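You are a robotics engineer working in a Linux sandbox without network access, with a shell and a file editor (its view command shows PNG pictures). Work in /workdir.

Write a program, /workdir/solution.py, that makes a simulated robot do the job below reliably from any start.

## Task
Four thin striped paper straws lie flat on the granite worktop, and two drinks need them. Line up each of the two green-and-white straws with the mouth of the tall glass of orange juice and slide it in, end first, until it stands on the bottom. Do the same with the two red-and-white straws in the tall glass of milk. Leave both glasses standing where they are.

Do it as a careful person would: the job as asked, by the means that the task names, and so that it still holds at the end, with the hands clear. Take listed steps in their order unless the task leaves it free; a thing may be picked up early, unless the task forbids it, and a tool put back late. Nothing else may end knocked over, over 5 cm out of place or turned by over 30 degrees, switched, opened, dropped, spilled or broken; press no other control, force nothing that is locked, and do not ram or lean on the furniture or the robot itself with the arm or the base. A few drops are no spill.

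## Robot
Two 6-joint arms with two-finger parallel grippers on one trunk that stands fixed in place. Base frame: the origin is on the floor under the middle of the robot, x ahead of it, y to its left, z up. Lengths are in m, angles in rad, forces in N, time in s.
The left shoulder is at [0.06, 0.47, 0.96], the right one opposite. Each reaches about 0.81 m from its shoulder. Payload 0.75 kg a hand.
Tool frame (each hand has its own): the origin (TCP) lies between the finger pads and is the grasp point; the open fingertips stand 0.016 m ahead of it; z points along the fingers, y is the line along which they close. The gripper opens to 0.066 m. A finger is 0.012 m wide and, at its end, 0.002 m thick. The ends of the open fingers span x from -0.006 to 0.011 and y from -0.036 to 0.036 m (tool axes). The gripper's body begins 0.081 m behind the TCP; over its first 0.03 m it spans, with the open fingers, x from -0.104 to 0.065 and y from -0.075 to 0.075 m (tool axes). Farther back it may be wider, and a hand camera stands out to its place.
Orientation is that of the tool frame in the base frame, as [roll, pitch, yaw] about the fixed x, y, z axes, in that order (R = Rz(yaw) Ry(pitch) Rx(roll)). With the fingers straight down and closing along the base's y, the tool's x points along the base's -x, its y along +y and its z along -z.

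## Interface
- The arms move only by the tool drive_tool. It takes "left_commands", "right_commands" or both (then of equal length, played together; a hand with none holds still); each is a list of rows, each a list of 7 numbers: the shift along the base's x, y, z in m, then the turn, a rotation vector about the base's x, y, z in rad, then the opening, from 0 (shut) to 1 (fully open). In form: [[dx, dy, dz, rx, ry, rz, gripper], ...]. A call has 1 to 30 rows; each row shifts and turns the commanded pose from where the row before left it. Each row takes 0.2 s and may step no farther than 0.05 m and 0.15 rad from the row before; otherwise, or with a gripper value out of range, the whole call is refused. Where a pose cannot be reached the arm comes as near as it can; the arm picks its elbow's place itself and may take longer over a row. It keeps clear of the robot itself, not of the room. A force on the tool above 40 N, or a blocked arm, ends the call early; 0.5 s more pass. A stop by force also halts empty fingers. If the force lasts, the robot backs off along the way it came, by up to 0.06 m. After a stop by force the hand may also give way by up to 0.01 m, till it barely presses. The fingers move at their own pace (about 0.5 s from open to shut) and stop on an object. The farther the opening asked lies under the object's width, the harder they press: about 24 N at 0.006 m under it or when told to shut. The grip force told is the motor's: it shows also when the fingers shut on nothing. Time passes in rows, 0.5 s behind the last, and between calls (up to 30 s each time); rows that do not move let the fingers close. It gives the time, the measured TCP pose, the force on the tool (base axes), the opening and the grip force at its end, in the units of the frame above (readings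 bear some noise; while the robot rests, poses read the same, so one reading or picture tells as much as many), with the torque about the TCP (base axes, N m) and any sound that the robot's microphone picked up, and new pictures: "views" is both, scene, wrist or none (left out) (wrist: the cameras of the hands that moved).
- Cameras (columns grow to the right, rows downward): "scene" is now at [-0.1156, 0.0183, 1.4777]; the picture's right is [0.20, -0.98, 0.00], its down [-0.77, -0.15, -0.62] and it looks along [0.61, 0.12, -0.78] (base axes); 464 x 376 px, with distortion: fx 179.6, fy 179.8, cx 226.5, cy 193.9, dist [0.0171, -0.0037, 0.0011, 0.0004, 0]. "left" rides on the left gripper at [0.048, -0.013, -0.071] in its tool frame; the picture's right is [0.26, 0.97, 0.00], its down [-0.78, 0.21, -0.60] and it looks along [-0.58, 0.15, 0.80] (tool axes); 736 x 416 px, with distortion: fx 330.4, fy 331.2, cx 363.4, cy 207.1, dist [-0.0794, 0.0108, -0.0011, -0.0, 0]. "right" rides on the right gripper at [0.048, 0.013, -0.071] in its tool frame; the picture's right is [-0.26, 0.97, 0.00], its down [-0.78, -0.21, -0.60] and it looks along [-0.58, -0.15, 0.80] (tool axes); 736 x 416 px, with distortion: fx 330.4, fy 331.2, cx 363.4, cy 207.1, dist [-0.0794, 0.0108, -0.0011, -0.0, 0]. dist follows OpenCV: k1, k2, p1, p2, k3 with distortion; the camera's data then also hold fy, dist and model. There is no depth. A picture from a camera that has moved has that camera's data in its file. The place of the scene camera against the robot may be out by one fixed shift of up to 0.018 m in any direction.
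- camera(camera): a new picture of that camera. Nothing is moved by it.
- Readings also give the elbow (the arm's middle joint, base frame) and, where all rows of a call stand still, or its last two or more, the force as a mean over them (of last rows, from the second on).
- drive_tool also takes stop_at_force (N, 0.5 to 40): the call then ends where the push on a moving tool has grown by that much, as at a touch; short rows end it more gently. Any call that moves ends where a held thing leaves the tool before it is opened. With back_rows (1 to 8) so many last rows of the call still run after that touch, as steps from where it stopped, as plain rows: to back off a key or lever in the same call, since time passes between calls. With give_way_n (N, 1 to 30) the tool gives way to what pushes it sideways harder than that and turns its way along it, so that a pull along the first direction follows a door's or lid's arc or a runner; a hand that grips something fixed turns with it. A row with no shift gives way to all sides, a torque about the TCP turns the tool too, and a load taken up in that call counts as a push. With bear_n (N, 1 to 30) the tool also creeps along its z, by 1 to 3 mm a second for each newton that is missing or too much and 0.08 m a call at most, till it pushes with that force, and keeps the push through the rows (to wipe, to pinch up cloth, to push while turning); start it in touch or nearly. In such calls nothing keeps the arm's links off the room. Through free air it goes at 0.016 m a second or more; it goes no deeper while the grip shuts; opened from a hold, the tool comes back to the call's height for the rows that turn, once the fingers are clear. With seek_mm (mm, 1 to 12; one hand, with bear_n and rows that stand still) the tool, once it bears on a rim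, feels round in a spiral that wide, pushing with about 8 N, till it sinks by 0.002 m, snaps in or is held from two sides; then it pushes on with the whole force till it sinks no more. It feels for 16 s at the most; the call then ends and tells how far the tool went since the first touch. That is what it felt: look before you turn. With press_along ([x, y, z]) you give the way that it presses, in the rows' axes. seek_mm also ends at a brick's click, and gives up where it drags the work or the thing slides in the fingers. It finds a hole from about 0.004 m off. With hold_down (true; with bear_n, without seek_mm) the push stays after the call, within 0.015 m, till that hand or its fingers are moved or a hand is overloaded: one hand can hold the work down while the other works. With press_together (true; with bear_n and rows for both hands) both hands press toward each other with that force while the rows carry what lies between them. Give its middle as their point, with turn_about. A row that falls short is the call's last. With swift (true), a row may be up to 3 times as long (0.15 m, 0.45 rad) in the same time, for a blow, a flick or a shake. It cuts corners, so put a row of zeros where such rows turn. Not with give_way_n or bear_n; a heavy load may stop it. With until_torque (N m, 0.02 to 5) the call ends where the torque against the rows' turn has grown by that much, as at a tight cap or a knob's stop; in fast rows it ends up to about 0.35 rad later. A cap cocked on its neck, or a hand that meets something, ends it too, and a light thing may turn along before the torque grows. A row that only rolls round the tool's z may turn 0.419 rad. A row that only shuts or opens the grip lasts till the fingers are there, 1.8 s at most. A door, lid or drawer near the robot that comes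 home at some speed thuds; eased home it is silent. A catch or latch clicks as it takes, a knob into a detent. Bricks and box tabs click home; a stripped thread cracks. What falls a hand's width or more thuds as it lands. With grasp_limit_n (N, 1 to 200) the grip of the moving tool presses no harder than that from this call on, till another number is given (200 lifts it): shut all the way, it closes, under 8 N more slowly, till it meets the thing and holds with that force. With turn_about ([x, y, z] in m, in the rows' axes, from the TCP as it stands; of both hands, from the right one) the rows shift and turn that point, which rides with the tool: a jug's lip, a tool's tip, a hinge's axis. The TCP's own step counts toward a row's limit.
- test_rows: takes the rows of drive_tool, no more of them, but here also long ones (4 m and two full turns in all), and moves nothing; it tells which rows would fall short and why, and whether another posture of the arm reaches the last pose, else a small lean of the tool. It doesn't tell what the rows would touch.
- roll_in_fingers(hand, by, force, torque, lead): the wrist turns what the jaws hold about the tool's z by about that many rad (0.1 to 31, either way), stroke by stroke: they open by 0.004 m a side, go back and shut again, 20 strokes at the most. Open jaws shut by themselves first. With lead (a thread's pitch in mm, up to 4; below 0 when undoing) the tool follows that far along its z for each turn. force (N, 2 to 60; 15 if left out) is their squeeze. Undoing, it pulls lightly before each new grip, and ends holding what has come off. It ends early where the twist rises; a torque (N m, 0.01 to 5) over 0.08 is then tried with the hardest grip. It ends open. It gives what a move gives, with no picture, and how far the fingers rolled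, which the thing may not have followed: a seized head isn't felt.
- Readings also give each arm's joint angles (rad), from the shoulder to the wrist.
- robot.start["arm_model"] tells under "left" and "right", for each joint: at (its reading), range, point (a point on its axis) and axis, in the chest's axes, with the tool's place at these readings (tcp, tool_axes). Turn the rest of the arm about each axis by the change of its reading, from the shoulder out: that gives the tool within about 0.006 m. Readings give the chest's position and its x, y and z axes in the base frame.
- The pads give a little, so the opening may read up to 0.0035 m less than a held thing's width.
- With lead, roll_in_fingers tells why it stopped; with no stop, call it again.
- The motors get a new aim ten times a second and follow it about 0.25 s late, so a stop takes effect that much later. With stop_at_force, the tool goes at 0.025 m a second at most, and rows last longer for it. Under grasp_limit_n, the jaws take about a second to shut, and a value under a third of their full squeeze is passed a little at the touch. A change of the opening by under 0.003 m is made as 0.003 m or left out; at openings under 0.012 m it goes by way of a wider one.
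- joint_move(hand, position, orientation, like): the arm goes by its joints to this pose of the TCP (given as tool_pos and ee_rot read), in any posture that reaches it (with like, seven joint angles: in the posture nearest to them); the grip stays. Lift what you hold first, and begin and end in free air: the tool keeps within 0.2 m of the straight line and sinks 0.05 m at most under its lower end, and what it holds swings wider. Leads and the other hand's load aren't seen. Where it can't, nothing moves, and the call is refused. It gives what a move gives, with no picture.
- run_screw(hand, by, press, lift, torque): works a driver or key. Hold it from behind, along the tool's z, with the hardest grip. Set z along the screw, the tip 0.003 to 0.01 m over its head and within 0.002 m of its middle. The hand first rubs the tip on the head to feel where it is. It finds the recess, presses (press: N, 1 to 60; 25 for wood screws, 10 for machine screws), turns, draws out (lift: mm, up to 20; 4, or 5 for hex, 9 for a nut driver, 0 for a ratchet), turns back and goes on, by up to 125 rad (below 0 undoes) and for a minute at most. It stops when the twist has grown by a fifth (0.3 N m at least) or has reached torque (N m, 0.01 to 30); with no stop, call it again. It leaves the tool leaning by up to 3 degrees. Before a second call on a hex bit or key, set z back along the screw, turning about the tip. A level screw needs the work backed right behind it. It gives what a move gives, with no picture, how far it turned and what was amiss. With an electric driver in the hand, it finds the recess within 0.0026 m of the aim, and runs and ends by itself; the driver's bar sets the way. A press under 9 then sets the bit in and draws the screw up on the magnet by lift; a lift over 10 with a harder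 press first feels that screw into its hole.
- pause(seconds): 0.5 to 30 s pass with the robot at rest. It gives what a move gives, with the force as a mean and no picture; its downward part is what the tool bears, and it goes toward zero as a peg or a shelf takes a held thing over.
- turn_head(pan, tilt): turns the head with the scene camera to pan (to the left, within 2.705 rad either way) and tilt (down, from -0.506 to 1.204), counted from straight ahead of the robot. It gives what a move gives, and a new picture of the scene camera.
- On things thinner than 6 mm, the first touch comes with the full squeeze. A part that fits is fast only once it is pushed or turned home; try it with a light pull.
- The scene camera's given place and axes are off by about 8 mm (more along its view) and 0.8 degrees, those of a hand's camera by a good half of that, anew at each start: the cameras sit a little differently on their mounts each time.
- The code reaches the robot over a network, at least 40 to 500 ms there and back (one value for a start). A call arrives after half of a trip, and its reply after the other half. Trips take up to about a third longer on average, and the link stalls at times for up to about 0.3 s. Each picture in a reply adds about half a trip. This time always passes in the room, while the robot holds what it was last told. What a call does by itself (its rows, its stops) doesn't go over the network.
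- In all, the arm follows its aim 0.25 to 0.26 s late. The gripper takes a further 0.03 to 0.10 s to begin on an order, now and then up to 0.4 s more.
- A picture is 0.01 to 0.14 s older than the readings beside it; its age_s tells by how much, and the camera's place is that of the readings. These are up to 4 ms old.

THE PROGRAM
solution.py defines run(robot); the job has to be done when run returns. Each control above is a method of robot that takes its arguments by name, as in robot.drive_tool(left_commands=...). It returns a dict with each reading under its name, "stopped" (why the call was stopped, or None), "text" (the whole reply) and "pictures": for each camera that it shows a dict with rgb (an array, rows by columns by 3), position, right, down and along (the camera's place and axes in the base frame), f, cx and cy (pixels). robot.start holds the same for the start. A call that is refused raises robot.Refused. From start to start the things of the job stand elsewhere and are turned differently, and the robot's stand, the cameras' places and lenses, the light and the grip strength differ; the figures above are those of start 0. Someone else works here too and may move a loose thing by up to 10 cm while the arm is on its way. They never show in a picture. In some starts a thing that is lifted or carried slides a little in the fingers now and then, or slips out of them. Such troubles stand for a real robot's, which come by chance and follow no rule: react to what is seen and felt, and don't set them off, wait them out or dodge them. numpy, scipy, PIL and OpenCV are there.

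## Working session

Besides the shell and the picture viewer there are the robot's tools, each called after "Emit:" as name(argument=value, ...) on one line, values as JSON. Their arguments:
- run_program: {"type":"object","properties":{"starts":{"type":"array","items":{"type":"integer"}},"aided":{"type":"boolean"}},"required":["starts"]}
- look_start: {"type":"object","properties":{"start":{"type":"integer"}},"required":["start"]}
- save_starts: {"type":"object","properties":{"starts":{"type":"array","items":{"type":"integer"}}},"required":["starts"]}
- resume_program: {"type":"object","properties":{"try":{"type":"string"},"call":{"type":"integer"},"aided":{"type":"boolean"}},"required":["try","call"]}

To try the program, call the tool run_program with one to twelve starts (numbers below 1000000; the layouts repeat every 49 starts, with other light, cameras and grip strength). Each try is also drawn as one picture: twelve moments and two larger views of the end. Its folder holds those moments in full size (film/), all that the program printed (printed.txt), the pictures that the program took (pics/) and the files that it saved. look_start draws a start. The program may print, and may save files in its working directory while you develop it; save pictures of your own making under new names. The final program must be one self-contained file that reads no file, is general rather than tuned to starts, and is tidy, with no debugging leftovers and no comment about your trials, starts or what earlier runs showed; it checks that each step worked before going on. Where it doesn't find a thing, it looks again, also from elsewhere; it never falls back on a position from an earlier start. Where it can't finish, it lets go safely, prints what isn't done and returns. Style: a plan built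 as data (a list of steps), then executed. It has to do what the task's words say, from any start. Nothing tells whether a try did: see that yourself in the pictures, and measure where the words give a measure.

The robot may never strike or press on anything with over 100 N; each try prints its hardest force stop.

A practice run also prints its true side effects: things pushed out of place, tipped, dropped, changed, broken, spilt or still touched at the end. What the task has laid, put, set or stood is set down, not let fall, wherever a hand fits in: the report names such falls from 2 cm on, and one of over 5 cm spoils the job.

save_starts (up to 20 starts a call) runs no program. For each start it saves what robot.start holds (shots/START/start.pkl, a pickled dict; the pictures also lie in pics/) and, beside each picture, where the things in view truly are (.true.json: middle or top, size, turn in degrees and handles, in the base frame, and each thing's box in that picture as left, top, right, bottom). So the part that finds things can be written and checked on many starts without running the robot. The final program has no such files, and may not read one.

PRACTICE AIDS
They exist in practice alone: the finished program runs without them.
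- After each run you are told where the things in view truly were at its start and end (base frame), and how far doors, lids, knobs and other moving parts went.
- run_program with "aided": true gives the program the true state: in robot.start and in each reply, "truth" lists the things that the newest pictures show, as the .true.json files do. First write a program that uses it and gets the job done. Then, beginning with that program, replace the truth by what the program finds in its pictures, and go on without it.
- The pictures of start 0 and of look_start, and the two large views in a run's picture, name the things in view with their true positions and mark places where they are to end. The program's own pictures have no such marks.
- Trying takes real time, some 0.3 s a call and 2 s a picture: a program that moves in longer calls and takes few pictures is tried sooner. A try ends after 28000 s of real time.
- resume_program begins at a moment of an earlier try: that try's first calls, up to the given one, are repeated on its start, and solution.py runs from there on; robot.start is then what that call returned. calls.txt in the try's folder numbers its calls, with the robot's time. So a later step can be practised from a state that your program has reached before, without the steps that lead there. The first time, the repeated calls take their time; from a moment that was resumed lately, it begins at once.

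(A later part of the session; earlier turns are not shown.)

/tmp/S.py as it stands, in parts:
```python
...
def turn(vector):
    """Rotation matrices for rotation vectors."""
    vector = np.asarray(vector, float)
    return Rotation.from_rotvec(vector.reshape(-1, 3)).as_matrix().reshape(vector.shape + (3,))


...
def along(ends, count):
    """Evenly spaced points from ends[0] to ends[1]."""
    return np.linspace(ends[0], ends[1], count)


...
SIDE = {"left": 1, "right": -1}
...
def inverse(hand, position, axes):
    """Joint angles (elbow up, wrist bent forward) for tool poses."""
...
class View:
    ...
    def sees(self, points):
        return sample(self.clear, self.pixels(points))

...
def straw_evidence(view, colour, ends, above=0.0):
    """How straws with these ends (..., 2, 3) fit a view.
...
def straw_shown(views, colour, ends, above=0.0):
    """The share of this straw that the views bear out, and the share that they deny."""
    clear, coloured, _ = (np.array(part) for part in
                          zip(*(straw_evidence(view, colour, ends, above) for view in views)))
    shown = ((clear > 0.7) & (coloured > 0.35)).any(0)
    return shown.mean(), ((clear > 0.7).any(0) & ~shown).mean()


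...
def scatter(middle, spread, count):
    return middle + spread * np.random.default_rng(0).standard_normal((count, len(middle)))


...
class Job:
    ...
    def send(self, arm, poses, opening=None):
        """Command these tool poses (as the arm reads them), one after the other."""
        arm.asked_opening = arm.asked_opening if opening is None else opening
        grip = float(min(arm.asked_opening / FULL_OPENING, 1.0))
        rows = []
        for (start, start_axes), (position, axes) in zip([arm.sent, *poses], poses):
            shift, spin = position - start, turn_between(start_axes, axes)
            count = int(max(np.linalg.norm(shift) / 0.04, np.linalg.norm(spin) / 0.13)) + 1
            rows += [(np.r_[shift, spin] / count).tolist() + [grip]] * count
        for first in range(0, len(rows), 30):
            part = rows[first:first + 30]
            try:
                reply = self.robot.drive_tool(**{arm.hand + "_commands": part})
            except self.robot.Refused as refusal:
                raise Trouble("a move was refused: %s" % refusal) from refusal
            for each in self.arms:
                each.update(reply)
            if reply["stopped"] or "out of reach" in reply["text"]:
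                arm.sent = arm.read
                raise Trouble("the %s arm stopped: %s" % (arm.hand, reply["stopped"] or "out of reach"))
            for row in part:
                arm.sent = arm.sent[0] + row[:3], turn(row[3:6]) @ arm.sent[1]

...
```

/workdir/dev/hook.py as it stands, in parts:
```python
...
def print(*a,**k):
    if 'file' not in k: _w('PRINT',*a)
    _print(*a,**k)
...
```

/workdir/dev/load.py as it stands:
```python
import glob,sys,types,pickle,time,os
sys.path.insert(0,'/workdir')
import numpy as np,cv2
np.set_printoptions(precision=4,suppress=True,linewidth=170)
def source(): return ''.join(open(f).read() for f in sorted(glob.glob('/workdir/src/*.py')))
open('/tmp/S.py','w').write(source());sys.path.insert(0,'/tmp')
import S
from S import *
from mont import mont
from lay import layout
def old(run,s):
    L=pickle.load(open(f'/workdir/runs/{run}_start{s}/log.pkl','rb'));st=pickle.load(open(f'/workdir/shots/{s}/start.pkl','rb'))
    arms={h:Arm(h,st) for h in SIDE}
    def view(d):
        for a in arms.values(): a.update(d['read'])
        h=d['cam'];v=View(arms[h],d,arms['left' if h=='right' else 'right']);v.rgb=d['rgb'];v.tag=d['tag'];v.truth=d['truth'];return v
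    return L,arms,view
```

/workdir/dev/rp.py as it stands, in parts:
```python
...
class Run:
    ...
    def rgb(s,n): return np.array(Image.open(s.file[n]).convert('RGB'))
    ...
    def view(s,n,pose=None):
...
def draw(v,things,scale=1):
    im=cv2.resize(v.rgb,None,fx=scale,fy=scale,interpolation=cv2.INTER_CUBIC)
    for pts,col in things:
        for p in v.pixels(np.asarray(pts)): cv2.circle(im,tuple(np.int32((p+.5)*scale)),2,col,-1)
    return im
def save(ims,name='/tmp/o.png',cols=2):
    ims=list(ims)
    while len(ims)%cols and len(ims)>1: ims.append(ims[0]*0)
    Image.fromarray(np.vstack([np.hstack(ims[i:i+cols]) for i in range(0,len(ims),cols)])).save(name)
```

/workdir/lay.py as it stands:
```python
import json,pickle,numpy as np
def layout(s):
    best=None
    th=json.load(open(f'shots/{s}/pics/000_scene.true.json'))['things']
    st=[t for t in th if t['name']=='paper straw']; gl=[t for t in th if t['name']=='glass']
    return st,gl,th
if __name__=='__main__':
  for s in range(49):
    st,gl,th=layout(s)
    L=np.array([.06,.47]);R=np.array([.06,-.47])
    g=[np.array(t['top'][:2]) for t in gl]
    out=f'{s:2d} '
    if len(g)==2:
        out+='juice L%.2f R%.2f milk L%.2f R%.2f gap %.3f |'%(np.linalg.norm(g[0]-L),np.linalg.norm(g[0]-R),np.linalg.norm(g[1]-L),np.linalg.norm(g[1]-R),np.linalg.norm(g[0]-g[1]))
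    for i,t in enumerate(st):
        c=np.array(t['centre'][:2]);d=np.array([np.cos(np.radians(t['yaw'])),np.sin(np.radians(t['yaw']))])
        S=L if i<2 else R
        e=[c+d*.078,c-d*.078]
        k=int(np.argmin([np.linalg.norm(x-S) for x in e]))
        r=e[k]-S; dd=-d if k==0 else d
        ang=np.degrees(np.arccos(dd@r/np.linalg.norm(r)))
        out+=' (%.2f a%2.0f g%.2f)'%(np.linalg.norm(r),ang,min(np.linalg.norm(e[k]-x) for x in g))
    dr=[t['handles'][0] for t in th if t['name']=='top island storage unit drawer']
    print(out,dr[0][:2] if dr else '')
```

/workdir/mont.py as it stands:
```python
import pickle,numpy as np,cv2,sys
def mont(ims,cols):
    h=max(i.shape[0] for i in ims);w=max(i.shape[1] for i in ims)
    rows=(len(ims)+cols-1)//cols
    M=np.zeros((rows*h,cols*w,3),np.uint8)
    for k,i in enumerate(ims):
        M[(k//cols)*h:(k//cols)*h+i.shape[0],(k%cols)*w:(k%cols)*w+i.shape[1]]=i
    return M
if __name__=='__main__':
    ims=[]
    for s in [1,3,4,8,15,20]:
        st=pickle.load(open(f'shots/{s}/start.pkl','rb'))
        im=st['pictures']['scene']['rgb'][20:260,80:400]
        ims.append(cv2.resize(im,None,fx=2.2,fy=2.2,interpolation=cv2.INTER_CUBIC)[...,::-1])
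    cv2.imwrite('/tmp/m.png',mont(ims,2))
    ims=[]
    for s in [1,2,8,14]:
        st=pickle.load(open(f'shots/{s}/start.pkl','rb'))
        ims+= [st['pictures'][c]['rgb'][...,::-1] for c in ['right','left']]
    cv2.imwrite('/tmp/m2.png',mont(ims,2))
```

```bash
cd /workdir && sed -n 285,320p runs/024_start1/dev.txt | cut -c1-260;  sed -n 440,456p runs/024_start1/dev.txt | cut -c1-230
```

```text
 214.1    #138 l p [0.5304 0.0674 1.1135] lag [  3.2  -1.8 -18.5] [1.9 2.4 1.2] F -3 op 66.0/65.9/0.0  q [-0.51  0.37  1.52 -1.91  0.7  -1.04]
 214.1 CHECK_STANDING ['green', 2]
 214.1    #139 PIC left ties 9 off [1.  0.5 0.7] [-0.01  0.04 -0.05]
 214.1         TRUE {'name': 'paper straw', 'centre': [0.541, 0.008, 1.009], 'size': [0.197, 0.006, 0.006], 'yaw': 40.0, 'tilt': 80, 'foot_top_z': [0.914, 1.105]}
 214.1         TRUE {'name': 'paper straw', 'centre': [0.566, 0.001, 1.011], 'size': [0.197, 0.006, 0.006], 'yaw': 134.0, 'tilt': 78, 'foot_top_z': [0.914, 1.108]}
 214.1    #140 PIC right ties 9 off [ 0.2 -0.4  0.5] [-0.01 -0.01 -0.01]
 214.1         TRUE {'name': 'paper straw', 'centre': [0.541, 0.008, 1.009], 'size': [0.197, 0.006, 0.006], 'yaw': 40.0, 'tilt': 80, 'foot_top_z': [0.914, 1.105]}
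 214.1         TRUE {'name': 'paper straw', 'centre': [0.566, 0.001, 1.011], 'size': [0.197, 0.006, 0.006], 'yaw': 134.0, 'tilt': 78, 'foot_top_z': [0.914, 1.108]}
 214.1    find_standing [139, 140] green -> [[[0.5522, 0.0174, 0.9186], [0.5816, -0.0125, 1.1111]], [[0.5598, 0.0272, 0.9137], [0.521, -0.0082, 1.1035]]]
 214.1 PICK_UP ['red']
 214.1 WITHDRAW []
 214.1 PARK []
 221.4    #141 l p [0.2289 0.5013 1.2026] lag [ 2.3 -0.6  5.6] [-1.9  0.2 -0. ] F -5 op 66.0/65.9/0.0  q [ 0.23 -0.5   1.54 -0.05  2.08  0.17]
 221.4 PARK []
 225.6    #142 r p [ 0.2351 -0.4973  1.2018] lag [ 5.  -0.7  3.3] [ 1.2 -0.1  0.1] F 7 op 66.0/65.9/0.0  q [-0.23 -0.5   1.54  0.08  2.05 -0.26]
 225.6    grasp ('right', np.float64(0.0), array([ 0.3692, -0.3242,  0.916 ]), array([ 0., -0., -1.]), [[0.022, 0.0, 0.013], [-0.175, 0.0, 0.013]])
 225.6 PINCH ['red']
 229.0    #143 r p [ 0.3657 -0.3272  0.9833] lag [-3.6 -3.1  7.2] [ 0.8  1.1 -0.6] F 8 op 36.0/36.0/0.1  q [ 0.43 -0.03  1.86  0.02  1.32 -1.07]
 230.0    #144 r p [ 0.3698 -0.3234  0.9755] lag [-3.1 -2.2  6.6] [ 0.9  1.1 -0. ] F 8 op 36.0/36.0/0.0  q [ 0.44 -0.02  1.87  0.    1.29 -1.06]
 230.0         miss [ 0.6  0.9 -0.5] [ 0.2 -0.1  0.5]
 230.0    #145 PIC right ties 6 off [ 0.1 -0.2  0.7] [0.   0.04 0.06]
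 230.0         TRUE {'name': 'paper straw', 'centre': [0.541, 0.008, 1.009], 'size': [0.197, 0.006, 0.006], 'yaw': 40.0, 'tilt': 80, 'foot_top_z': [0.914, 1.105]}
 230.0         TRUE {'name': 'paper straw', 'centre': [0.566, 0.001, 1.011], 'size': [0.197, 0.006, 0.006], 'yaw': 134.0, 'tilt': 78, 'foot_top_z': [0.914, 1.108]}
 230.0    sight [[-0.8, -3.7, 0.0], [4.0, -4.1, 0.0]] shift [-0.2 -3.8  0. ]
 231.5    #146 r p [ 0.3694 -0.3262  0.9419] lag [-2.5 -0.5  7.5] [0.6 0.9 0.4] F 7 op 26.0/25.9/0.1  q [ 0.44  0.02  1.95 -0.01  1.18 -1.04]
 231.5         miss [0.5 1.7 0.9] [-0.3 -0.2  0.4]
 231.5    #147 PIC right ties 0 off [0. 0. 0.] [-0.  0.  0.]
 231.5         TRUE {'name': 'paper straw', 'centre': [0.541, 0.008, 1.009], 'size': [0.197, 0.006, 0.006], 'yaw': 40.0, 'tilt': 80, 'foot_top_z': [0.914, 1.105]}
 231.5         TRUE {'name': 'paper straw', 'centre': [0.566, 0.001, 1.011], 'size': [0.197, 0.006, 0.006], 'yaw': 134.0, 'tilt': 78, 'foot_top_z': [0.914, 1.108]}
 231.5    find_lying [147] red -> []
 231.5 PRINT stand red straw 1 in the milk: the straw is not where it was
 231.5 RECOVER []
 233.1    #148 r p [ 0.369  -0.3266  0.9399] lag [-2.9 -0.8  5.6] [0.6 1.  0.4] F 7 op 26.0/25.9/0.2  q [ 0.44  0.02  1.95 -0.01  1.17 -1.04]
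 234.4    #149 r p [ 0.3692 -0.3265  1.0053] lag [-2.8 -0.7 -8.9] [-0.4  3.   0.1] F -10 op 26.0/25.9/0.0  q [ 0.44 -0.02  1.77 -0.01  1.43 -1.03]
 234.4         miss [ -0.4  -0.2 -14.6] [-1.   2.  -0.3]
 234.4 PICK_UP ['red']
 299.6    #189 r p [ 0.5854 -0.2516  0.9266] lag [ -5.5  -1.4 -17.8] [-0.3  3.   0.5] F 4 op 26.0/25.9/0.2  q [ 0.42  0.76  0.85 -0.07  1.44 -1.01]
 299.6         miss [ -1.9   0.6 -14. ] [-0.4  1.1  0.5]
 300.6    #190 r p [ 0.5867 -0.2517  0.9335] lag [ -5.9  -0.8 -24.9] [-0.6  3.8  0.2] F -8 op 26.0/25.9/0.0  q [ 0.42  0.76  0.82 -0.07  1.45 -1.  ]
 300.6         miss [-0.5  0.5 -7.2] [-0.3  0.8 -0.2]
 300.6    #191 PIC right ties 0 off [ 0.  0. -0.] [ 0. -0.  0.]
 300.6         TRUE {'name': 'paper straw', 'centre': [0.541, 0.008, 1.009], 'size': [0.197, 0.006, 0.006], 'yaw': 40.0, 'tilt': 80, 'foot_top_z': [0.914, 1.105]}
 300.6         TRUE {'name': 'paper straw', 'centre': [0.566, 0.001, 1.011], 'size': [0.197, 0.006, 0.006], 'yaw': 134.0, 'tilt': 78, 'foot_top_z': [0.914, 1.108]}
 300.6    find_lying [191] red -> []
 300.6 PRINT stand red straw 1 in the milk: the straw is not where it was
 300.6 RECOVER []
 302.1    #192 r p [ 0.5869 -0.2516  0.9344] lag [ -5.7  -0.7 -24. ] [-0.6  3.7  0.1] F -7 op 26.0/25.9/0.0  q [ 0.42  0.76  0.82 -0.08  1.46 -1.  ]
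 303.4 PRINT stand red straw 1 in the milk: the right arm stopped: out of reach
 303.4 PICK_UP ['red']
 303.4 WITHDRAW []
 303.4 PARK []
 307.3    #194 r p [ 0.2339 -0.5003  1.2056] lag [ 3.5 -3.1  6.5] [-1.   0.   0.2] F 11 op 66.0/65.9/0.1  q [-0.2  -0.5   1.53  0.03  2.06 -0.26]
 307.3 PARK []
```

```bash
cd /workdir && sed -n 395,441p runs/024_start1/dev.txt | grep -v TRUE | cut -c1-200; echo; sed -n 318,345p runs/024_start31/dev.txt | cut -c1-200
```

```text
 272.4 RECOVER []
 273.9    #174 r p [ 0.3678 -0.3293  0.9395] lag [-4.  -0.6  6.4] [0.5 1.  0.1] F 3 op 26.0/25.9/0.1  q [ 0.43  0.01  1.96 -0.    1.17 -1.05]
 275.2    #175 r p [ 0.368  -0.3295  1.005 ] lag [-3.9 -0.8 -8. ] [-0.2  2.9  0.3] F -9 op 26.0/25.9/0.0  q [ 0.43 -0.03  1.78  0.    1.42 -1.05]
 275.2         miss [ -0.3  -0.4 -14.4] [-0.7  1.8  0.2]
 275.2 PICK_UP ['red']
 275.2 WITHDRAW []
 275.2 PARK []
 278.5    #176 r p [ 0.2314 -0.499   1.1983] lag [ 0.9 -2.  -0.7] [0.9 0.9 0.3] F -11 op 66.0/65.9/0.1  q [-0.23 -0.51  1.56  0.07  2.05 -0.28]
 278.5 PARK []
 278.5    grasp ('right', np.float64(3.25), array([ 0.3803, -0.1739,  0.9155]), array([ 0.0128,  0.1732, -0.9848]), [[0.0217, 0.0, 0.0165], [-0.1723, 0.0, -0.0177]])
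 278.5 PINCH ['red']
 282.5    #177 r p [ 0.3777 -0.1757  0.9791] lag [-2.4 -1.9  3.9] [-1.3 -0.4  0.3] F 4 op 36.0/36.0/0.1  q [0.7  0.2  1.59 0.11 1.24 2.31]
 283.4    #178 r p [ 0.3809 -0.1725  0.9766] lag [-1.7 -0.4  5.1] [-1.3 -0.8 -0.1] F 8 op 36.0/36.0/0.0  q [0.69 0.21 1.59 0.13 1.22 2.31]
 283.4         miss [0.7 1.4 1.2] [-0.1 -0.3 -0.4]
 283.4    #179 PIC right ties 4 off [-0.3 -0.2  0.2] [0.01 0.03 0.04]
 283.4    sight [[-2.7, 11.6, 0.0], [2.8, 11.1, 0.0]] shift [ 2.2 11.2  0. ]
 285.4    #180 r p [ 0.3839 -0.1634  0.9411] lag [-0.4 -1.1  5.7] [-1.  -0.6 -0. ] F 7 op 26.0/25.9/0.1  q [0.7  0.26 1.63 0.14 1.12 2.32]
 285.4         miss [ 1.4 -0.6  0.7] [0.3 0.1 0.1]
 285.4    #181 PIC right ties 0 off [-0. -0. -0.] [ 0. -0. -0.]
 285.4    find_lying [181] red -> []
 285.4 PRINT stand red straw 1 in the milk: the straw is not where it was
 285.4 RECOVER []
 286.9    #182 r p [ 0.3836 -0.1634  0.9407] lag [-0.7 -1.1  5.2] [-1.  -0.5 -0. ] F 6 op 26.0/25.9/0.1  q [0.7  0.27 1.63 0.14 1.12 2.32]
 288.1    #183 r p [ 0.3815 -0.1644  1.0008] lag [ -2.8  -2.3 -14.5] [-2.6  1.3  0.1] F -9 op 26.0/25.9/0.0  q [0.7  0.24 1.46 0.13 1.36 2.35]
 288.1         miss [ -2.5  -1.4 -19.9] [-1.5  1.9  0.1]
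 288.1 PICK_UP ['red']
 288.1 WITHDRAW []
 288.1 PARK []
 291.8    #184 r p [ 0.2362 -0.4968  1.2033] lag [5.8 0.3 4. ] [ 0.8 -0.5 -0.3] F 11 op 66.0/65.9/0.1  q [-0.21 -0.5   1.54  0.07  2.04 -0.25]
 291.8 PARK []
 291.8    grasp ('right', np.float64(3.64), array([ 0.5922, -0.2468,  0.9159]), array([ 0.1384, -0.0144, -0.9903]), [[0.022, -0.0, 0.013], [-0.175, -0.0, 0.013]])
 291.8 PINCH ['red']
 296.1    #185 r p [ 0.5757 -0.2488  0.9721] lag [-8.2 -2.9 -3.3] [ 0.4  2.2 -0.3] F -6 op 36.0/36.0/0.1  q [ 0.42  0.73  0.74 -0.05  1.58 -1.04]
 297.0    #186 r p [ 0.586  -0.2463  0.975 ] lag [-6.1 -3.3 -3.7] [ 0.6  2.2 -0.2] F -8 op 36.0/36.0/0.1  q [ 0.43  0.76  0.69 -0.07  1.57 -1.05]
 297.0         miss [ 2.1 -0.3 -0.3] [0.2 0.  0.1]
 297.9    #187 r p [ 0.5861 -0.2447  0.9751] lag [-3.9 -2.  -3.8] [ 0.2  1.9 -0.1] F 0 op 36.0/36.0/0.1  q [ 0.43  0.76  0.68 -0.08  1.58 -1.04]
 297.9         miss [ 2.3  1.1 -0.2] [-0.4 -0.3  0.1]
 297.9    #188 PIC right ties 9 off [-0.6 -0.2  0. ] [-0.   -0.02 -0.09]
 297.9    sight [[-2.6, -5.9, 0.0], [4.6, -6.8, 0.0]] shift [-1.7 -5.9  0. ]
 299.6    #189 r p [ 0.5854 -0.2516  0.9266] lag [ -5.5  -1.4 -17.8] [-0.3  3.   0.5] F 4 op 26.0/25.9/0.2  q [ 0.42  0.76  0.85 -0.07  1.44 -1.01]
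 299.6         miss [ -1.9   0.6 -14. ] [-0.4  1.1  0.5]

 201.4    #143 r p [ 0.4001 -0.0694  0.915 ] lag [-0.4 -1.3  7.2] [ 0.2 -0.9 -0.1] F 5 op 26.0/26.2/1.2  q [ 0.87  0.65  1.07 -0.    1.41  1.54]
 201.4   touch at -0.0009903220611958696
 202.4    #144 r p [ 0.3999 -0.0696  0.915 ] lag [-0.6 -1.5  7.2] [ 0.1 -0.8 -0.1] F 4 op 12.0/12.6/1.6  q [ 0.87  0.65  1.07 -0.    1.42  1.54]
 202.4 CLOSE_ON_STRAW []
 203.6    #145 r p [ 0.3998 -0.0697  0.9149] lag [-0.7 -1.6  7.1] [ 0.1 -0.6 -0.1] F 10 op 5.6/6.3/2.5  q [0.87 0.65 1.07 0.   1.42 1.54]
 204.6    #146 r p [ 0.3996 -0.07    0.9149] lag [-0.9 -1.9  7.1] [-0.1 -0.8  0. ] F 8 op 12.0/11.2/0.0  q [ 0.87  0.65  1.07 -0.    1.42  1.54]
 205.4    #147 r p [ 0.4    -0.0696  0.9149] lag [-0.5 -1.5  7.1] [ 0.1 -0.8  0. ] F 15 op 5.5/5.6/4.5  q [ 0.87  0.65  1.07 -0.    1.42  1.54]
 206.8    REPLY stopped in row 1 (right hand): the held thing left the tool; the commanded pose is now the measured one ['stopped in row 1 (right hand): the held thing left the tool; the commanded pos
 206.8 PRINT stand red straw 1 in the milk: the right arm stopped: stopped in row 1 (right hand): the held thing left the tool; the commanded pose is now the measured one
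 206.8 RECOVER []
 207.8    #149 r p [ 0.3981 -0.0722  0.9268] lag [0.1 0.1 0.1] [0. 0. 0.] F -3 op 26.0/26.2/0.0  q [ 0.87  0.65  1.03 -0.    1.48  1.54]
 209.0    #150 r p [ 0.3989 -0.0717  1.0084] lag [0.9 0.6 1.7] [ 0.5 -0.4  0.1] F -8 op 26.0/26.2/0.0  q [ 0.87  0.65  0.75 -0.    1.74  1.53]
 209.0         miss [0.9 0.6 1.6] [ 0.5 -0.4  0.1]
 209.0 PICK_UP ['red']
 209.0 WITHDRAW []
 209.0 PARK []
 213.2    #151 r p [ 0.2359 -0.4971  1.209 ] lag [7.2 0.2 9.9] [ 1.7  0.8 -0.3] F 8 op 66.0/66.1/0.0  q [-0.23 -0.47  1.5   0.08  2.1  -0.22]
 213.2 PARK []
 213.2    grasp ('right', np.float64(0.0), array([ 0.5181, -0.2453,  0.916 ]), array([ 0., -0., -1.]), [[0.022, -0.0, 0.013], [-0.175, -0.0, 0.013]])
 213.2 PINCH ['red']
 217.1    #152 r p [ 0.5187 -0.2481  0.9828] lag [ 0.5 -2.8  6.5] [ 1.1  1.8 -0.4] F -4 op 36.0/36.0/0.0  q [0.44 0.58 0.98 0.03 1.61 0.27]
 217.9    #153 r p [ 0.5205 -0.2431  0.9732] lag [ 2.9 -0.5  3.7] [ 1.   1.8 -0.1] F 5 op 36.0/36.0/0.1  q [ 0.46  0.58  1.01 -0.    1.56  0.28]
 217.9         miss [ 2.4  2.2 -2.8] [-0.   0.   0.3]
 218.7    #154 r p [ 0.5183 -0.2442  0.9662] lag [ 3.1  0.6 -6.1] [0.6 2.4 0.2] F 3 op 36.0/36.0/0.2  q [ 0.46  0.58  1.03 -0.    1.55  0.28]
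 218.7         miss [ 0.1  1.1 -9.8] [-0.4  0.6  0.2]
 218.7    #155 PIC right ties 5 off [-0.4 -0.2  0.5] [0.04 0.   0.05]
 218.7         TRUE {'name': 'paper straw', 'centre': [0.691, 0.144, 1.011], 'size': [0.197, 0.006, 0.006], 'yaw': 1.0, 'tilt': 77, 'foot_top_z': [0.914, 1.107]}
 218.7         TRUE {'name': 'paper straw', 'centre': [0.663, 0.137, 1.01], 'size': [0.197, 0.006, 0.006], 'yaw': 74.0, 'tilt': 78, 'foot_top_z': [0.914, 1.106]}
```

```bash
cd /workdir/dev && python - <<'E'
from rp import *
R=Run('024_start1')
ims=[R.rgb(n) for n in (145,147,191)]+[R.rgb(156)] if 156 in R.file else [R.rgb(n) for n in (145,147,191)]
save(ims)
print(sorted(R.file)[:80])
E
```

```text
[4, 6, 8, 11, 13, 16, 18, 20, 23, 25, 29, 32, 50, 51, 57, 58, 71, 72, 76, 77, 83, 85, 114, 115, 119, 120, 134, 135, 139, 140, 145, 147, 153, 155, 161, 164, 170, 173, 179, 181, 188, 191, 197, 200, 207, 209, 216, 219, 226, 229, 235, 238, 245, 247, 254, 257, 264, 267, 271, 273, 275, 277, 282, 285, 289, 291, 296, 298, 302, 304, 310, 313, 317, 319, 325, 328, 332, 334, 339, 342]
```

View /tmp/o.png

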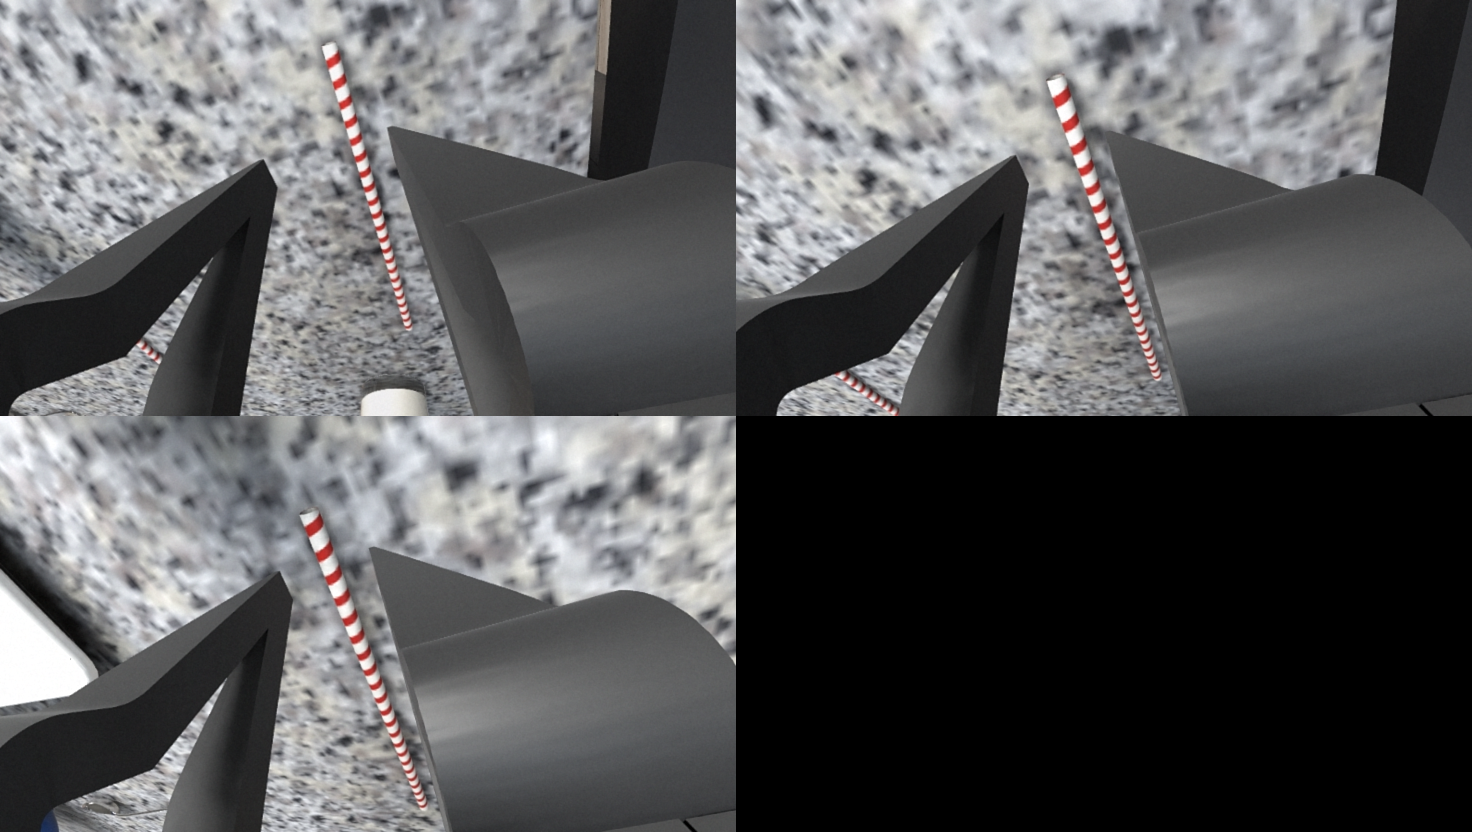

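```bash
cd /workdir/dev && python - <<'E'
from rp import *
R=Run('024_start1')
ims=[]
prev=None
for c in R.CALLS:
    if c[0]=='sight': prev=c[4]
    if c[0]=='find_lying' and c[1][0][0] in (147,191,181,155):
        v=R.view(c[1][0][0],c[1][0][1:])
        im=draw(v,[(along(prev,12),(255,0,255))]).astype(float);im[...,1]+=80*(1-v.clear);ims.append(np.uint8(np.clip(im,0,255)))
        print(v.n,v.sees(along(prev,10)).round(1),straw_shown([v],'red',prev),straw_evidence(v,'red',prev)[2], R.arms['right'].errors[6:12])
save(ims)
E
```

```text
147 [1. 1. 0. 0. 0. 0. 0. 0. 0. 0.] (np.float64(0.13636363636363635), np.float64(0.0)) 0.1630674056038581 [-0.0036  0.0086  0.0038  0.0024 -0.0044 -0.0026]
155 [0. 0. 0. 0. 0. 0. 0. 0. 1. 1.] (np.float64(0.13636363636363635), np.float64(0.0)) 0.13849189204714926 [-0.0036  0.0086  0.0038  0.0026 -0.0044 -0.0026]
181 [0. 0. 0. 0. 0. 0. 0. 0. 1. 1.] (np.float64(0.09090909090909091), np.float64(0.045454545454545456)) 0.10033772105599643 [-0.0037  0.0085  0.0039  0.0025 -0.0042 -0.0026]
191 [1. 1. 0. 0. 0. 0. 0. 0. 0. 0.] (np.float64(0.13636363636363635), np.float64(0.0)) 0.16146624962927697 [-0.0036  0.0086  0.0039  0.0025 -0.0041 -0.0026]
```

View /tmp/o.png

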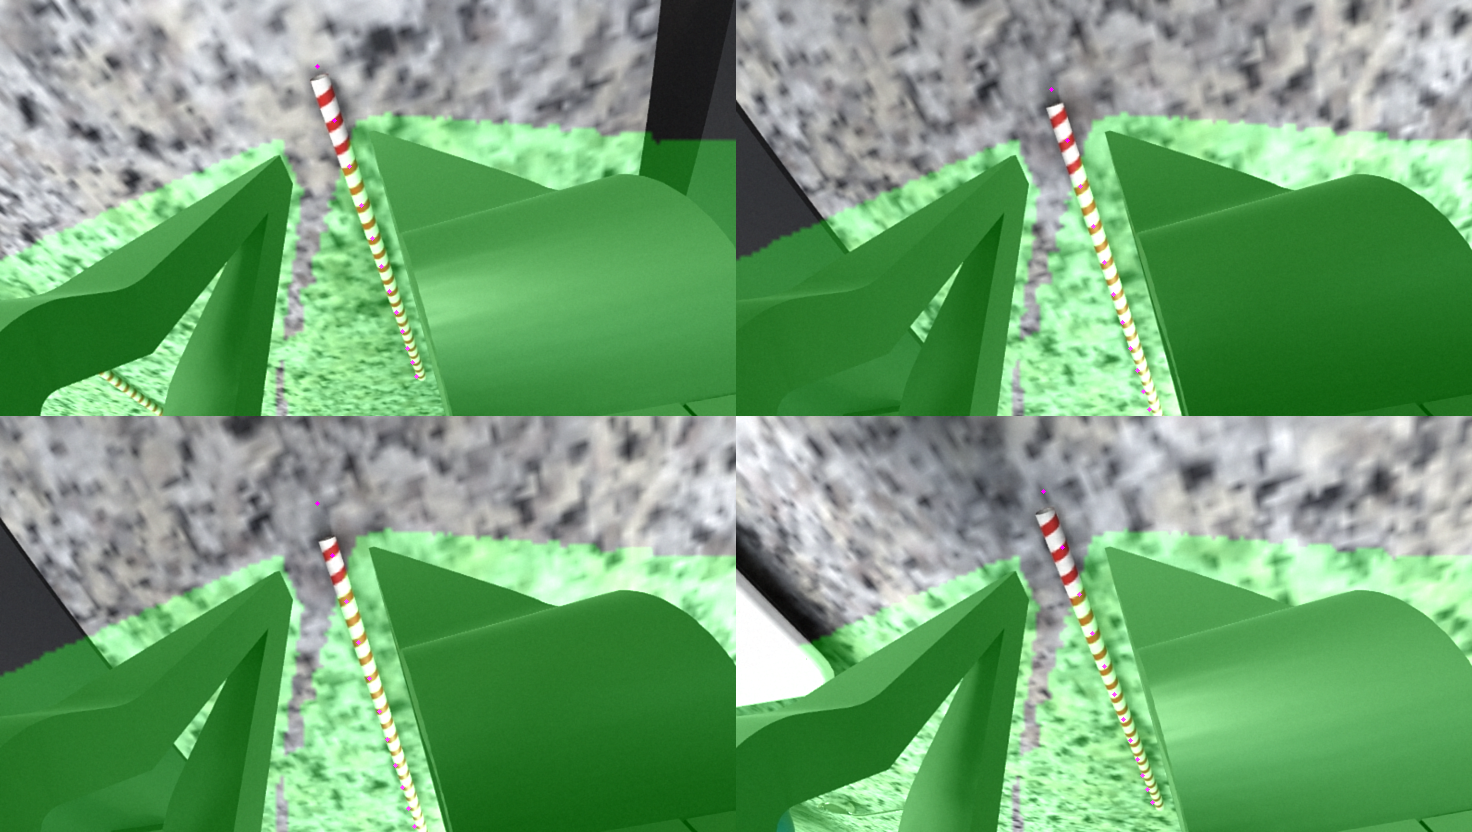

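```bash
cd /workdir && sed -n 1356,1410p runs/024_start31/dev.txt | grep -v TRUE | cut -c1-200; python - <<'E'
import pickle,numpy as np
EV,C=pickle.load(open('runs/024_start31/log.pkl','rb'))
for i in list(range(222,232))+list(range(655,670)):
    n,kw,d=EV[i]
    if n=='drive_tool': print(i,len(list(kw.values())[0]),np.round(d['right_joint angles'],2),d['right_tool_pos'],np.round(np.sum(list(kw.values())[0],0)[:6],3),[l for l in d['text'].split('\n') if not l.startswith(('t:','left_','right_','chest','head'))])
print(EV[0][2]['arm_model']['right'])
E
```

```text
 827.8    #656 r p [ 0.6622 -0.2185  0.9575] lag [ -3.6   0.  -19.7] [-2.1  3.1 -0.3] F 4 op 26.0/25.5/0.0  q [ 0.44  0.82  0.71 -0.14  1.13 -2.86]
 828.8    #657 r p [ 0.6537 -0.223   1.0511] lag [-4.9 -1.1 -2.4] [-1.4  1.3 -0.6] F -1 op 26.0/25.5/0.0  q [ 0.44  0.88  0.29 -0.13  1.46 -2.9 ]
 828.8         miss [-8.1 -4.5 13.8] [ 0.7 -1.8 -0.4]
 828.8 INSPECT_GLASS ['red']
 828.8 LOOK_AT []
 832.5    #658 l p [0.5419 0.1584 1.198 ] lag [ 1.5  2.7 -4.7] [0.  0.7 0.2] F -13 op 66.0/65.8/0.1  q [-0.38  0.39  0.82 -0.62  1.25 -0.37]
 832.5    #659 PIC left ties 10 off [-0.7  0.7 -0. ] [-0.03  0.04  0.1 ]
 832.5 LOOK_AT []
 833.9 PRINT see both red straws in the milk: the right arm stopped: out of reach
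 833.9 RECOVER []
 833.9 INSPECT_GLASS ['red']
 833.9 LOOK_AT []
 835.8    #661 l p [0.471  0.0204 1.191 ] lag [ 1.6  1.3 -5.1] [ 0.6 -0.   0.2] F -13 op 66.0/65.8/0.0  q [-0.87  0.43  0.76  0.12  1.08 -1.52]
 835.8    #662 PIC left ties 9 off [-0.2  0.9  0. ] [0.05 0.01 0.09]
 835.8 LOOK_AT []
 838.7    #663 r p [ 0.6808 -0.2056  1.1988] lag [12.4  5.4 -7.6] [-2.1  3.1 -1.7] F -9 op 66.0/65.8/0.1  q [ 0.41  0.7   0.36 -0.01  1.02 -2.4 ]
 838.7    #664 PIC right ties 9 off [ 1.   1.4 -0.2] [-0.21 -0.06  0.45]
 838.7    find_glass [662, 664] milk -> [0.6558, -0.0243, 1.05]
 838.7    find_standing [662, 664] red -> [[[0.6531, -0.0201, 0.92], [0.6905, -0.0087, 1.1131]]]
 838.7 PICK_UP ['red']
 838.7 WITHDRAW []
 838.7 PARK []
 845.2    REPLY stopped in row 24 (right hand): the arm was blocked; the commanded pose is now the measured one ['stops so far: 1', 'stopped in row 24 (right hand): the arm was blocked; the commanded 
 845.2 PRINT see both red straws in the milk: the right arm stopped: stopped in row 24 (right hand): the arm was blocked; the commanded pose is now the measured one
 845.2 RECOVER []
 845.2 GIVE_UP []
 845.2 PRINT not done: see both red straws in the milk
 845.2 WITHDRAW []
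 845.2 PARK []
 846.1    REPLY None ['stops so far: 1']
 846.1 PRINT take the hands clear: the right arm stopped: out of reach
 846.1 RECOVER []
 846.1 WITHDRAW []
 846.1 PARK []
 846.9    REPLY None ['stops so far: 1']
 846.9 PRINT take the hands clear: the right arm stopped: out of reach
 846.9 RECOVER []
 846.9 WITHDRAW []
 846.9 PARK []
 847.7    REPLY None ['stops so far: 1']
 847.7 PRINT take the hands clear: the right arm stopped: out of reach
 847.7 RECOVER []
 847.7 WITHDRAW []
 847.7 PARK []
 848.5    REPLY None ['stops so far: 1']
 848.5 PRINT take the hands clear: the right arm stopped: out of reach
222 1 [ 0.61  0.76  0.    0.88 -0.06  1.5  -1.84] [0.5189, -0.1657, 0.9157] [0. 0. 0. 0. 0. 0.] ["right joints allow a turn about the tool's z of: [4.887, -1.222]"]
223 1 [ 0.61  0.76  0.    0.88 -0.06  1.5  -1.84] [0.5191, -0.1654, 0.9158] [0. 0. 0. 0. 0. 0.] ["right joints allow a turn about the tool's z of: [4.887, -1.222]"]
224 1 [ 0.61  0.76  0.    0.88 -0.06  1.49 -1.84] [0.519, -0.1656, 0.9157] [0. 0. 0. 0. 0. 0.] ["right joints allow a turn about the tool's z of: [4.887, -1.222]"]
225 1 [ 0.61  0.76  0.    0.82 -0.06  1.56 -1.84] [0.5177, -0.1664, 0.9324] [ 0.    -0.     0.025  0.    -0.    -0.004] ["right joints allow a turn about the tool's z of: [4.887, -1.222]"]
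226 2 [ 0.61  0.83  0.    0.46 -0.05  1.84 -1.85] [0.5197, -0.1644, 1.0007] [-0.     0.     0.06   0.002  0.001 -0.012] ["right joints allow a turn about the tool's z of: [4.887, -1.222]"]
227 21 [ 0.63  0.87  0.    0.26 -0.54  1.72 -1.79] [0.5918, -0.2088, 1.0693] [ 0.094  0.138  0.26  -0.956 -1.535  0.596] ['right hand out of reach, approached as far as the arm can: row 6 (row 6: the arm is stretched; short by 0.029 m and 0.122 rad)', "right joints allow a turn about the tool's z of: [4.887, -1.222]"]
228 18 [ 0.78  0.69  0.    0.56 -1.2   0.43 -2.04] [0.6125, -0.0298, 1.2799] [ 0.02   0.181  0.187 -0.866 -0.965  0.817] ["right joints allow a turn about the tool's z of: [5.061, -1.047]"]
229 1 [ 0.8   0.69  0.    0.68 -1.42  0.44 -1.81] [0.6157, -0.0219, 1.242] [-0.     0.002 -0.023 -0.02  -0.004 -0.038] ["right joints allow a turn about the tool's z of: [4.887, -1.222]"]
230 1 [ 0.8   0.69  0.    0.68 -1.43  0.46 -1.83] [0.6155, -0.023, 1.2405] [-0.004 -0.006  0.015  0.007 -0.02  -0.014] ["right joints allow a turn about the tool's z of: [4.887, -1.222]"]
231 1 [ 0.8   0.68  0.    0.67 -1.43  0.46 -1.81] [0.613, -0.0246, 1.2497] [-0.003 -0.004  0.016  0.027 -0.016  0.004] ["right joints allow a turn about the tool's z of: [4.887, -1.222]"]
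656 1 [ 0.45  0.82  0.    0.71 -0.19  1.12 -2.83] [0.6628, -0.2163, 0.9597] [0. 0. 0. 0. 0. 0.] ["right joints allow a turn about the tool's z of: [5.76, -0.175]"]
657 2 [ 0.45  0.89  0.    0.27 -0.18  1.46 -2.88] [0.6544, -0.222, 1.0532] [-0.007 -0.005  0.076  0.005  0.002 -0.018] ["right joints allow a turn about the tool's z of: [0.0, 0.0]"]
658 15 [ 0.45  0.91  0.    0.23 -0.18  1.48 -2.88] [0.6542, -0.2219, 1.0537] [ 0.311 -0.347  0.004 -0.841 -0.317 -0.097] ["left joints allow a turn about the tool's z of: [3.491, -2.618]"]
660 11 [ 0.59  0.91  0.    0.25 -0.36  1.48 -2.88] [0.6307, -0.1738, 1.0541] [-0.207  0.222  0.152 -0.527 -0.695  0.453] ['right hand out of reach, approached as far as the arm can: row 2 (row 2: the arm is stretched; short by 0.009 m and 0.017 rad)', "right joints allow a turn about the tool's z of: [5.934, -0.175]"]
661 6 [ 0.59  0.9   0.    0.22 -0.36  1.5  -2.88] [0.6286, -0.1756, 1.0701] [-0.071 -0.136 -0.005 -0.081  0.16   0.591] ["left joints allow a turn about the tool's z of: [4.538, -1.396]"]
663 9 [ 0.42  0.87  0.    0.03 -0.06  1.18 -2.38] [0.681, -0.2029, 1.2001] [ 0.038 -0.034  0.154  0.866 -0.322 -0.234] ["right joints allow a turn about the tool's z of: [5.411, -0.698]"]
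665 24 [-0.01  0.32  0.    0.02 -0.3   2.22 -0.42] [0.4138, -0.5206, 1.3457] [-0.441 -0.294 -0.008  0.997  1.238 -2.393] ["right joints allow a turn about the tool's z of: [0.0, 0.0]", 'stops so far: 1', 'stopped in row 24 (right hand): the arm was blocked; the commanded pose is now the measured one']
666 9 [-0.01  0.32  0.    0.02 -0.3   2.22 -0.42] [0.4139, -0.5206, 1.3456] [-0.186  0.018 -0.146  0.292  0.492 -0.154] ['right hand out of reach, approached as far as the arm can: row 1 (row 1: joint 3, 5 at its end (1 is at the shoulder); short by 0.019 m and 0.07 rad)', "right joints allow a turn about the tool's z of: [0.0, 0.0]", 'stops so far: 1']
667 9 [-0.01  0.32  0.    0.02 -0.3   2.21 -0.42] [0.4139, -0.5207, 1.3456] [-0.186  0.018 -0.146  0.292  0.492 -0.154] ['right hand out of reach, approached as far as the arm can: row 1 (row 1: joint 3, 5 at its end (1 is at the shoulder); short by 0.018 m and 0.07 rad)', "right joints allow a turn about the tool's z of: [0.0, 0.0]", 'stops so far: 1']
668 9 [-0.01  0.32  0.    0.02 -0.3   2.21 -0.42] [0.4139, -0.5207, 1.3456] [-0.186  0.018 -0.146  0.292  0.492 -0.154] ['right hand out of reach, approached as far as the arm can: row 1 (row 1: joint 3, 5 at its end (1 is at the shoulder); short by 0.018 m and 0.07 rad)', "right joints allow a turn about the tool's z of: [0.0, 0.0]", 'stops so far: 1']
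669 9 [-0.01  0.32  0.    0.02 -0.3   2.21 -0.42] [0.414, -0.5208, 1.3455] [-0.186  0.018 -0.146  0.292  0.492 -0.154] ['right hand out of reach, approached as far as the arm can: row 1 (row 1: joint 3, 5 at its end (1 is at the shoulder); short by 0.018 m and 0.07 rad)', "right joints allow a turn about the tool's z of: [0.0, 0.0]", 'stops so far: 1']
{'at': [1.05156, 0.28728, 0.0, 1.05191, 0.0007, 1.81357, 1.05016], 'range': [[-3.05433, 3.05433], [-1.81514, 1.22173], [0.0, 0.0], [0.03491, 3.10669], [-3.05433, 3.05433], [-1.8326, 2.19911], [-3.05433, 3.05433]], 'point': [[0.06, -0.47, -0.0481], [0.06, -0.47, 0.0], [0.06, -0.47, 0.0], [0.1305, -0.3466, 0.2708], [0.2271, -0.1776, 0.3167], [0.2754, -0.0931, 0.3397], [0.2748, -0.0941, 0.2349]], 'axis': [[0.0, 0.0, 1.0], [-0.8682, 0.4962, 0.0], [0.0, 0.0, 0.0], [-0.8682, 0.4962, 0.0], [0.483, 0.845, 0.2295], [-0.8683, 0.4961, 0.0007], [-0.0062, -0.0094, -0.9999]], 'slides': [False, False, False, False, False, False, False], 'tcp': [0.2742, -0.095, 0.14], 'tool_axes': [[-1.0, -0.0008, 0.0054], [-0.0008, 1.0, -0.0094], [-0.0054, -0.0094, -0.9999]]}
```

```bash
cd /workdir/dev && cat load.py && cat > t34.py <<'E'
from load import *
import matplotlib;matplotlib.use('Agg');import matplotlib.pyplot as plt
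D=[]
runs=sorted(glob.glob('/workdir/runs/02[34]_start*'))
for ri,r in enumerate(runs):
    EV,C=pickle.load(open(r+'/log.pkl','rb'))
    for h in SIDE:
        rd=lambda d:(np.array(d[h+'_tool_pos']),Rotation.from_euler('xyz',d[h+'_ee_rot']).as_matrix())
        sent=rd(EV[0][2]);lastq=inverse(h,*sent);lasts=lastq
        for i,(n,kw,d) in enumerate(EV):
            if n!='drive_tool' or h+'_commands' not in kw: continue
            if d['stopped'] or 'out of reach' in d['text']: break
            rows=kw[h+'_commands'];prev=sent
            for row in rows: prev=sent;sent=(sent[0]+row[:3],turn(row[3:6])@sent[1])
            s=inverse(h,*sent);q=inverse(h,*rd(d));ds=s-inverse(h,*prev)
            if d[h+'_tool_pos'][2]>.925: D.append(np.r_[ri,SIDE[h],len(rows),q,q-s,ds,q-lastq,s-lasts])
            lastq=q;lasts=s
D=np.array(D);np.save('/tmp/lag.npy',D)
fig,ax=plt.subplots(3,6,figsize=(20,11))
for j in range(6):
    big=D[:,2]>3
    ax[0,j].scatter(np.clip(D[big,15+j],-.03,.03),D[big,9+j],c=D[big,0],s=5,cmap='tab20');ax[0,j].set_title('q%d lag vs last row (sweeps)'%j)
    ax[1,j].scatter(np.clip(D[~big,21+j],-.06,.06),D[~big,9+j],c=D[~big,0],s=5,cmap='tab20');ax[1,j].set_title('lag vs moved (nudges)')
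    ax[2,j].scatter(np.clip(D[~big,27+j],-.06,.06),np.clip(D[~big,21+j],-.06,.06),c=D[~big,0],s=5,cmap='tab20');ax[2,j].set_title('moved vs commanded')
    for a in ax[:2,j]: a.set_ylim(-.06,.06);a.grid()
plt.tight_layout();plt.savefig('/tmp/o.png',dpi=75)
E
python t34.py
```

```text
import glob,sys,types,pickle,time,os
sys.path.insert(0,'/workdir')
import numpy as np,cv2
np.set_printoptions(precision=4,suppress=True,linewidth=170)
def source(): return ''.join(open(f).read() for f in sorted(glob.glob('/workdir/src/*.py')))
open('/tmp/S.py','w').write(source());sys.path.insert(0,'/tmp')
import S
from S import *
from mont import mont
from lay import layout
def old(run,s):
    L=pickle.load(open(f'/workdir/runs/{run}_start{s}/log.pkl','rb'));st=pickle.load(open(f'/workdir/shots/{s}/start.pkl','rb'))
    arms={h:Arm(h,st) for h in SIDE}
    def view(d):
        for a in arms.values(): a.update(d['read'])
        h=d['cam'];v=View(arms[h],d,arms['left' if h=='right' else 'right']);v.rgb=d['rgb'];v.tag=d['tag'];v.truth=d['truth'];return v
    return L,arms,viewTraceback (most recent call last):
  File "/workdir/dev/t34.py", line 2, in <module>
    import matplotlib;matplotlib.use('Agg');import matplotlib.pyplot as plt
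    ^^^^^^^^^^^^^^^^^
ModuleNotFoundError: No module named 'matplotlib'
```

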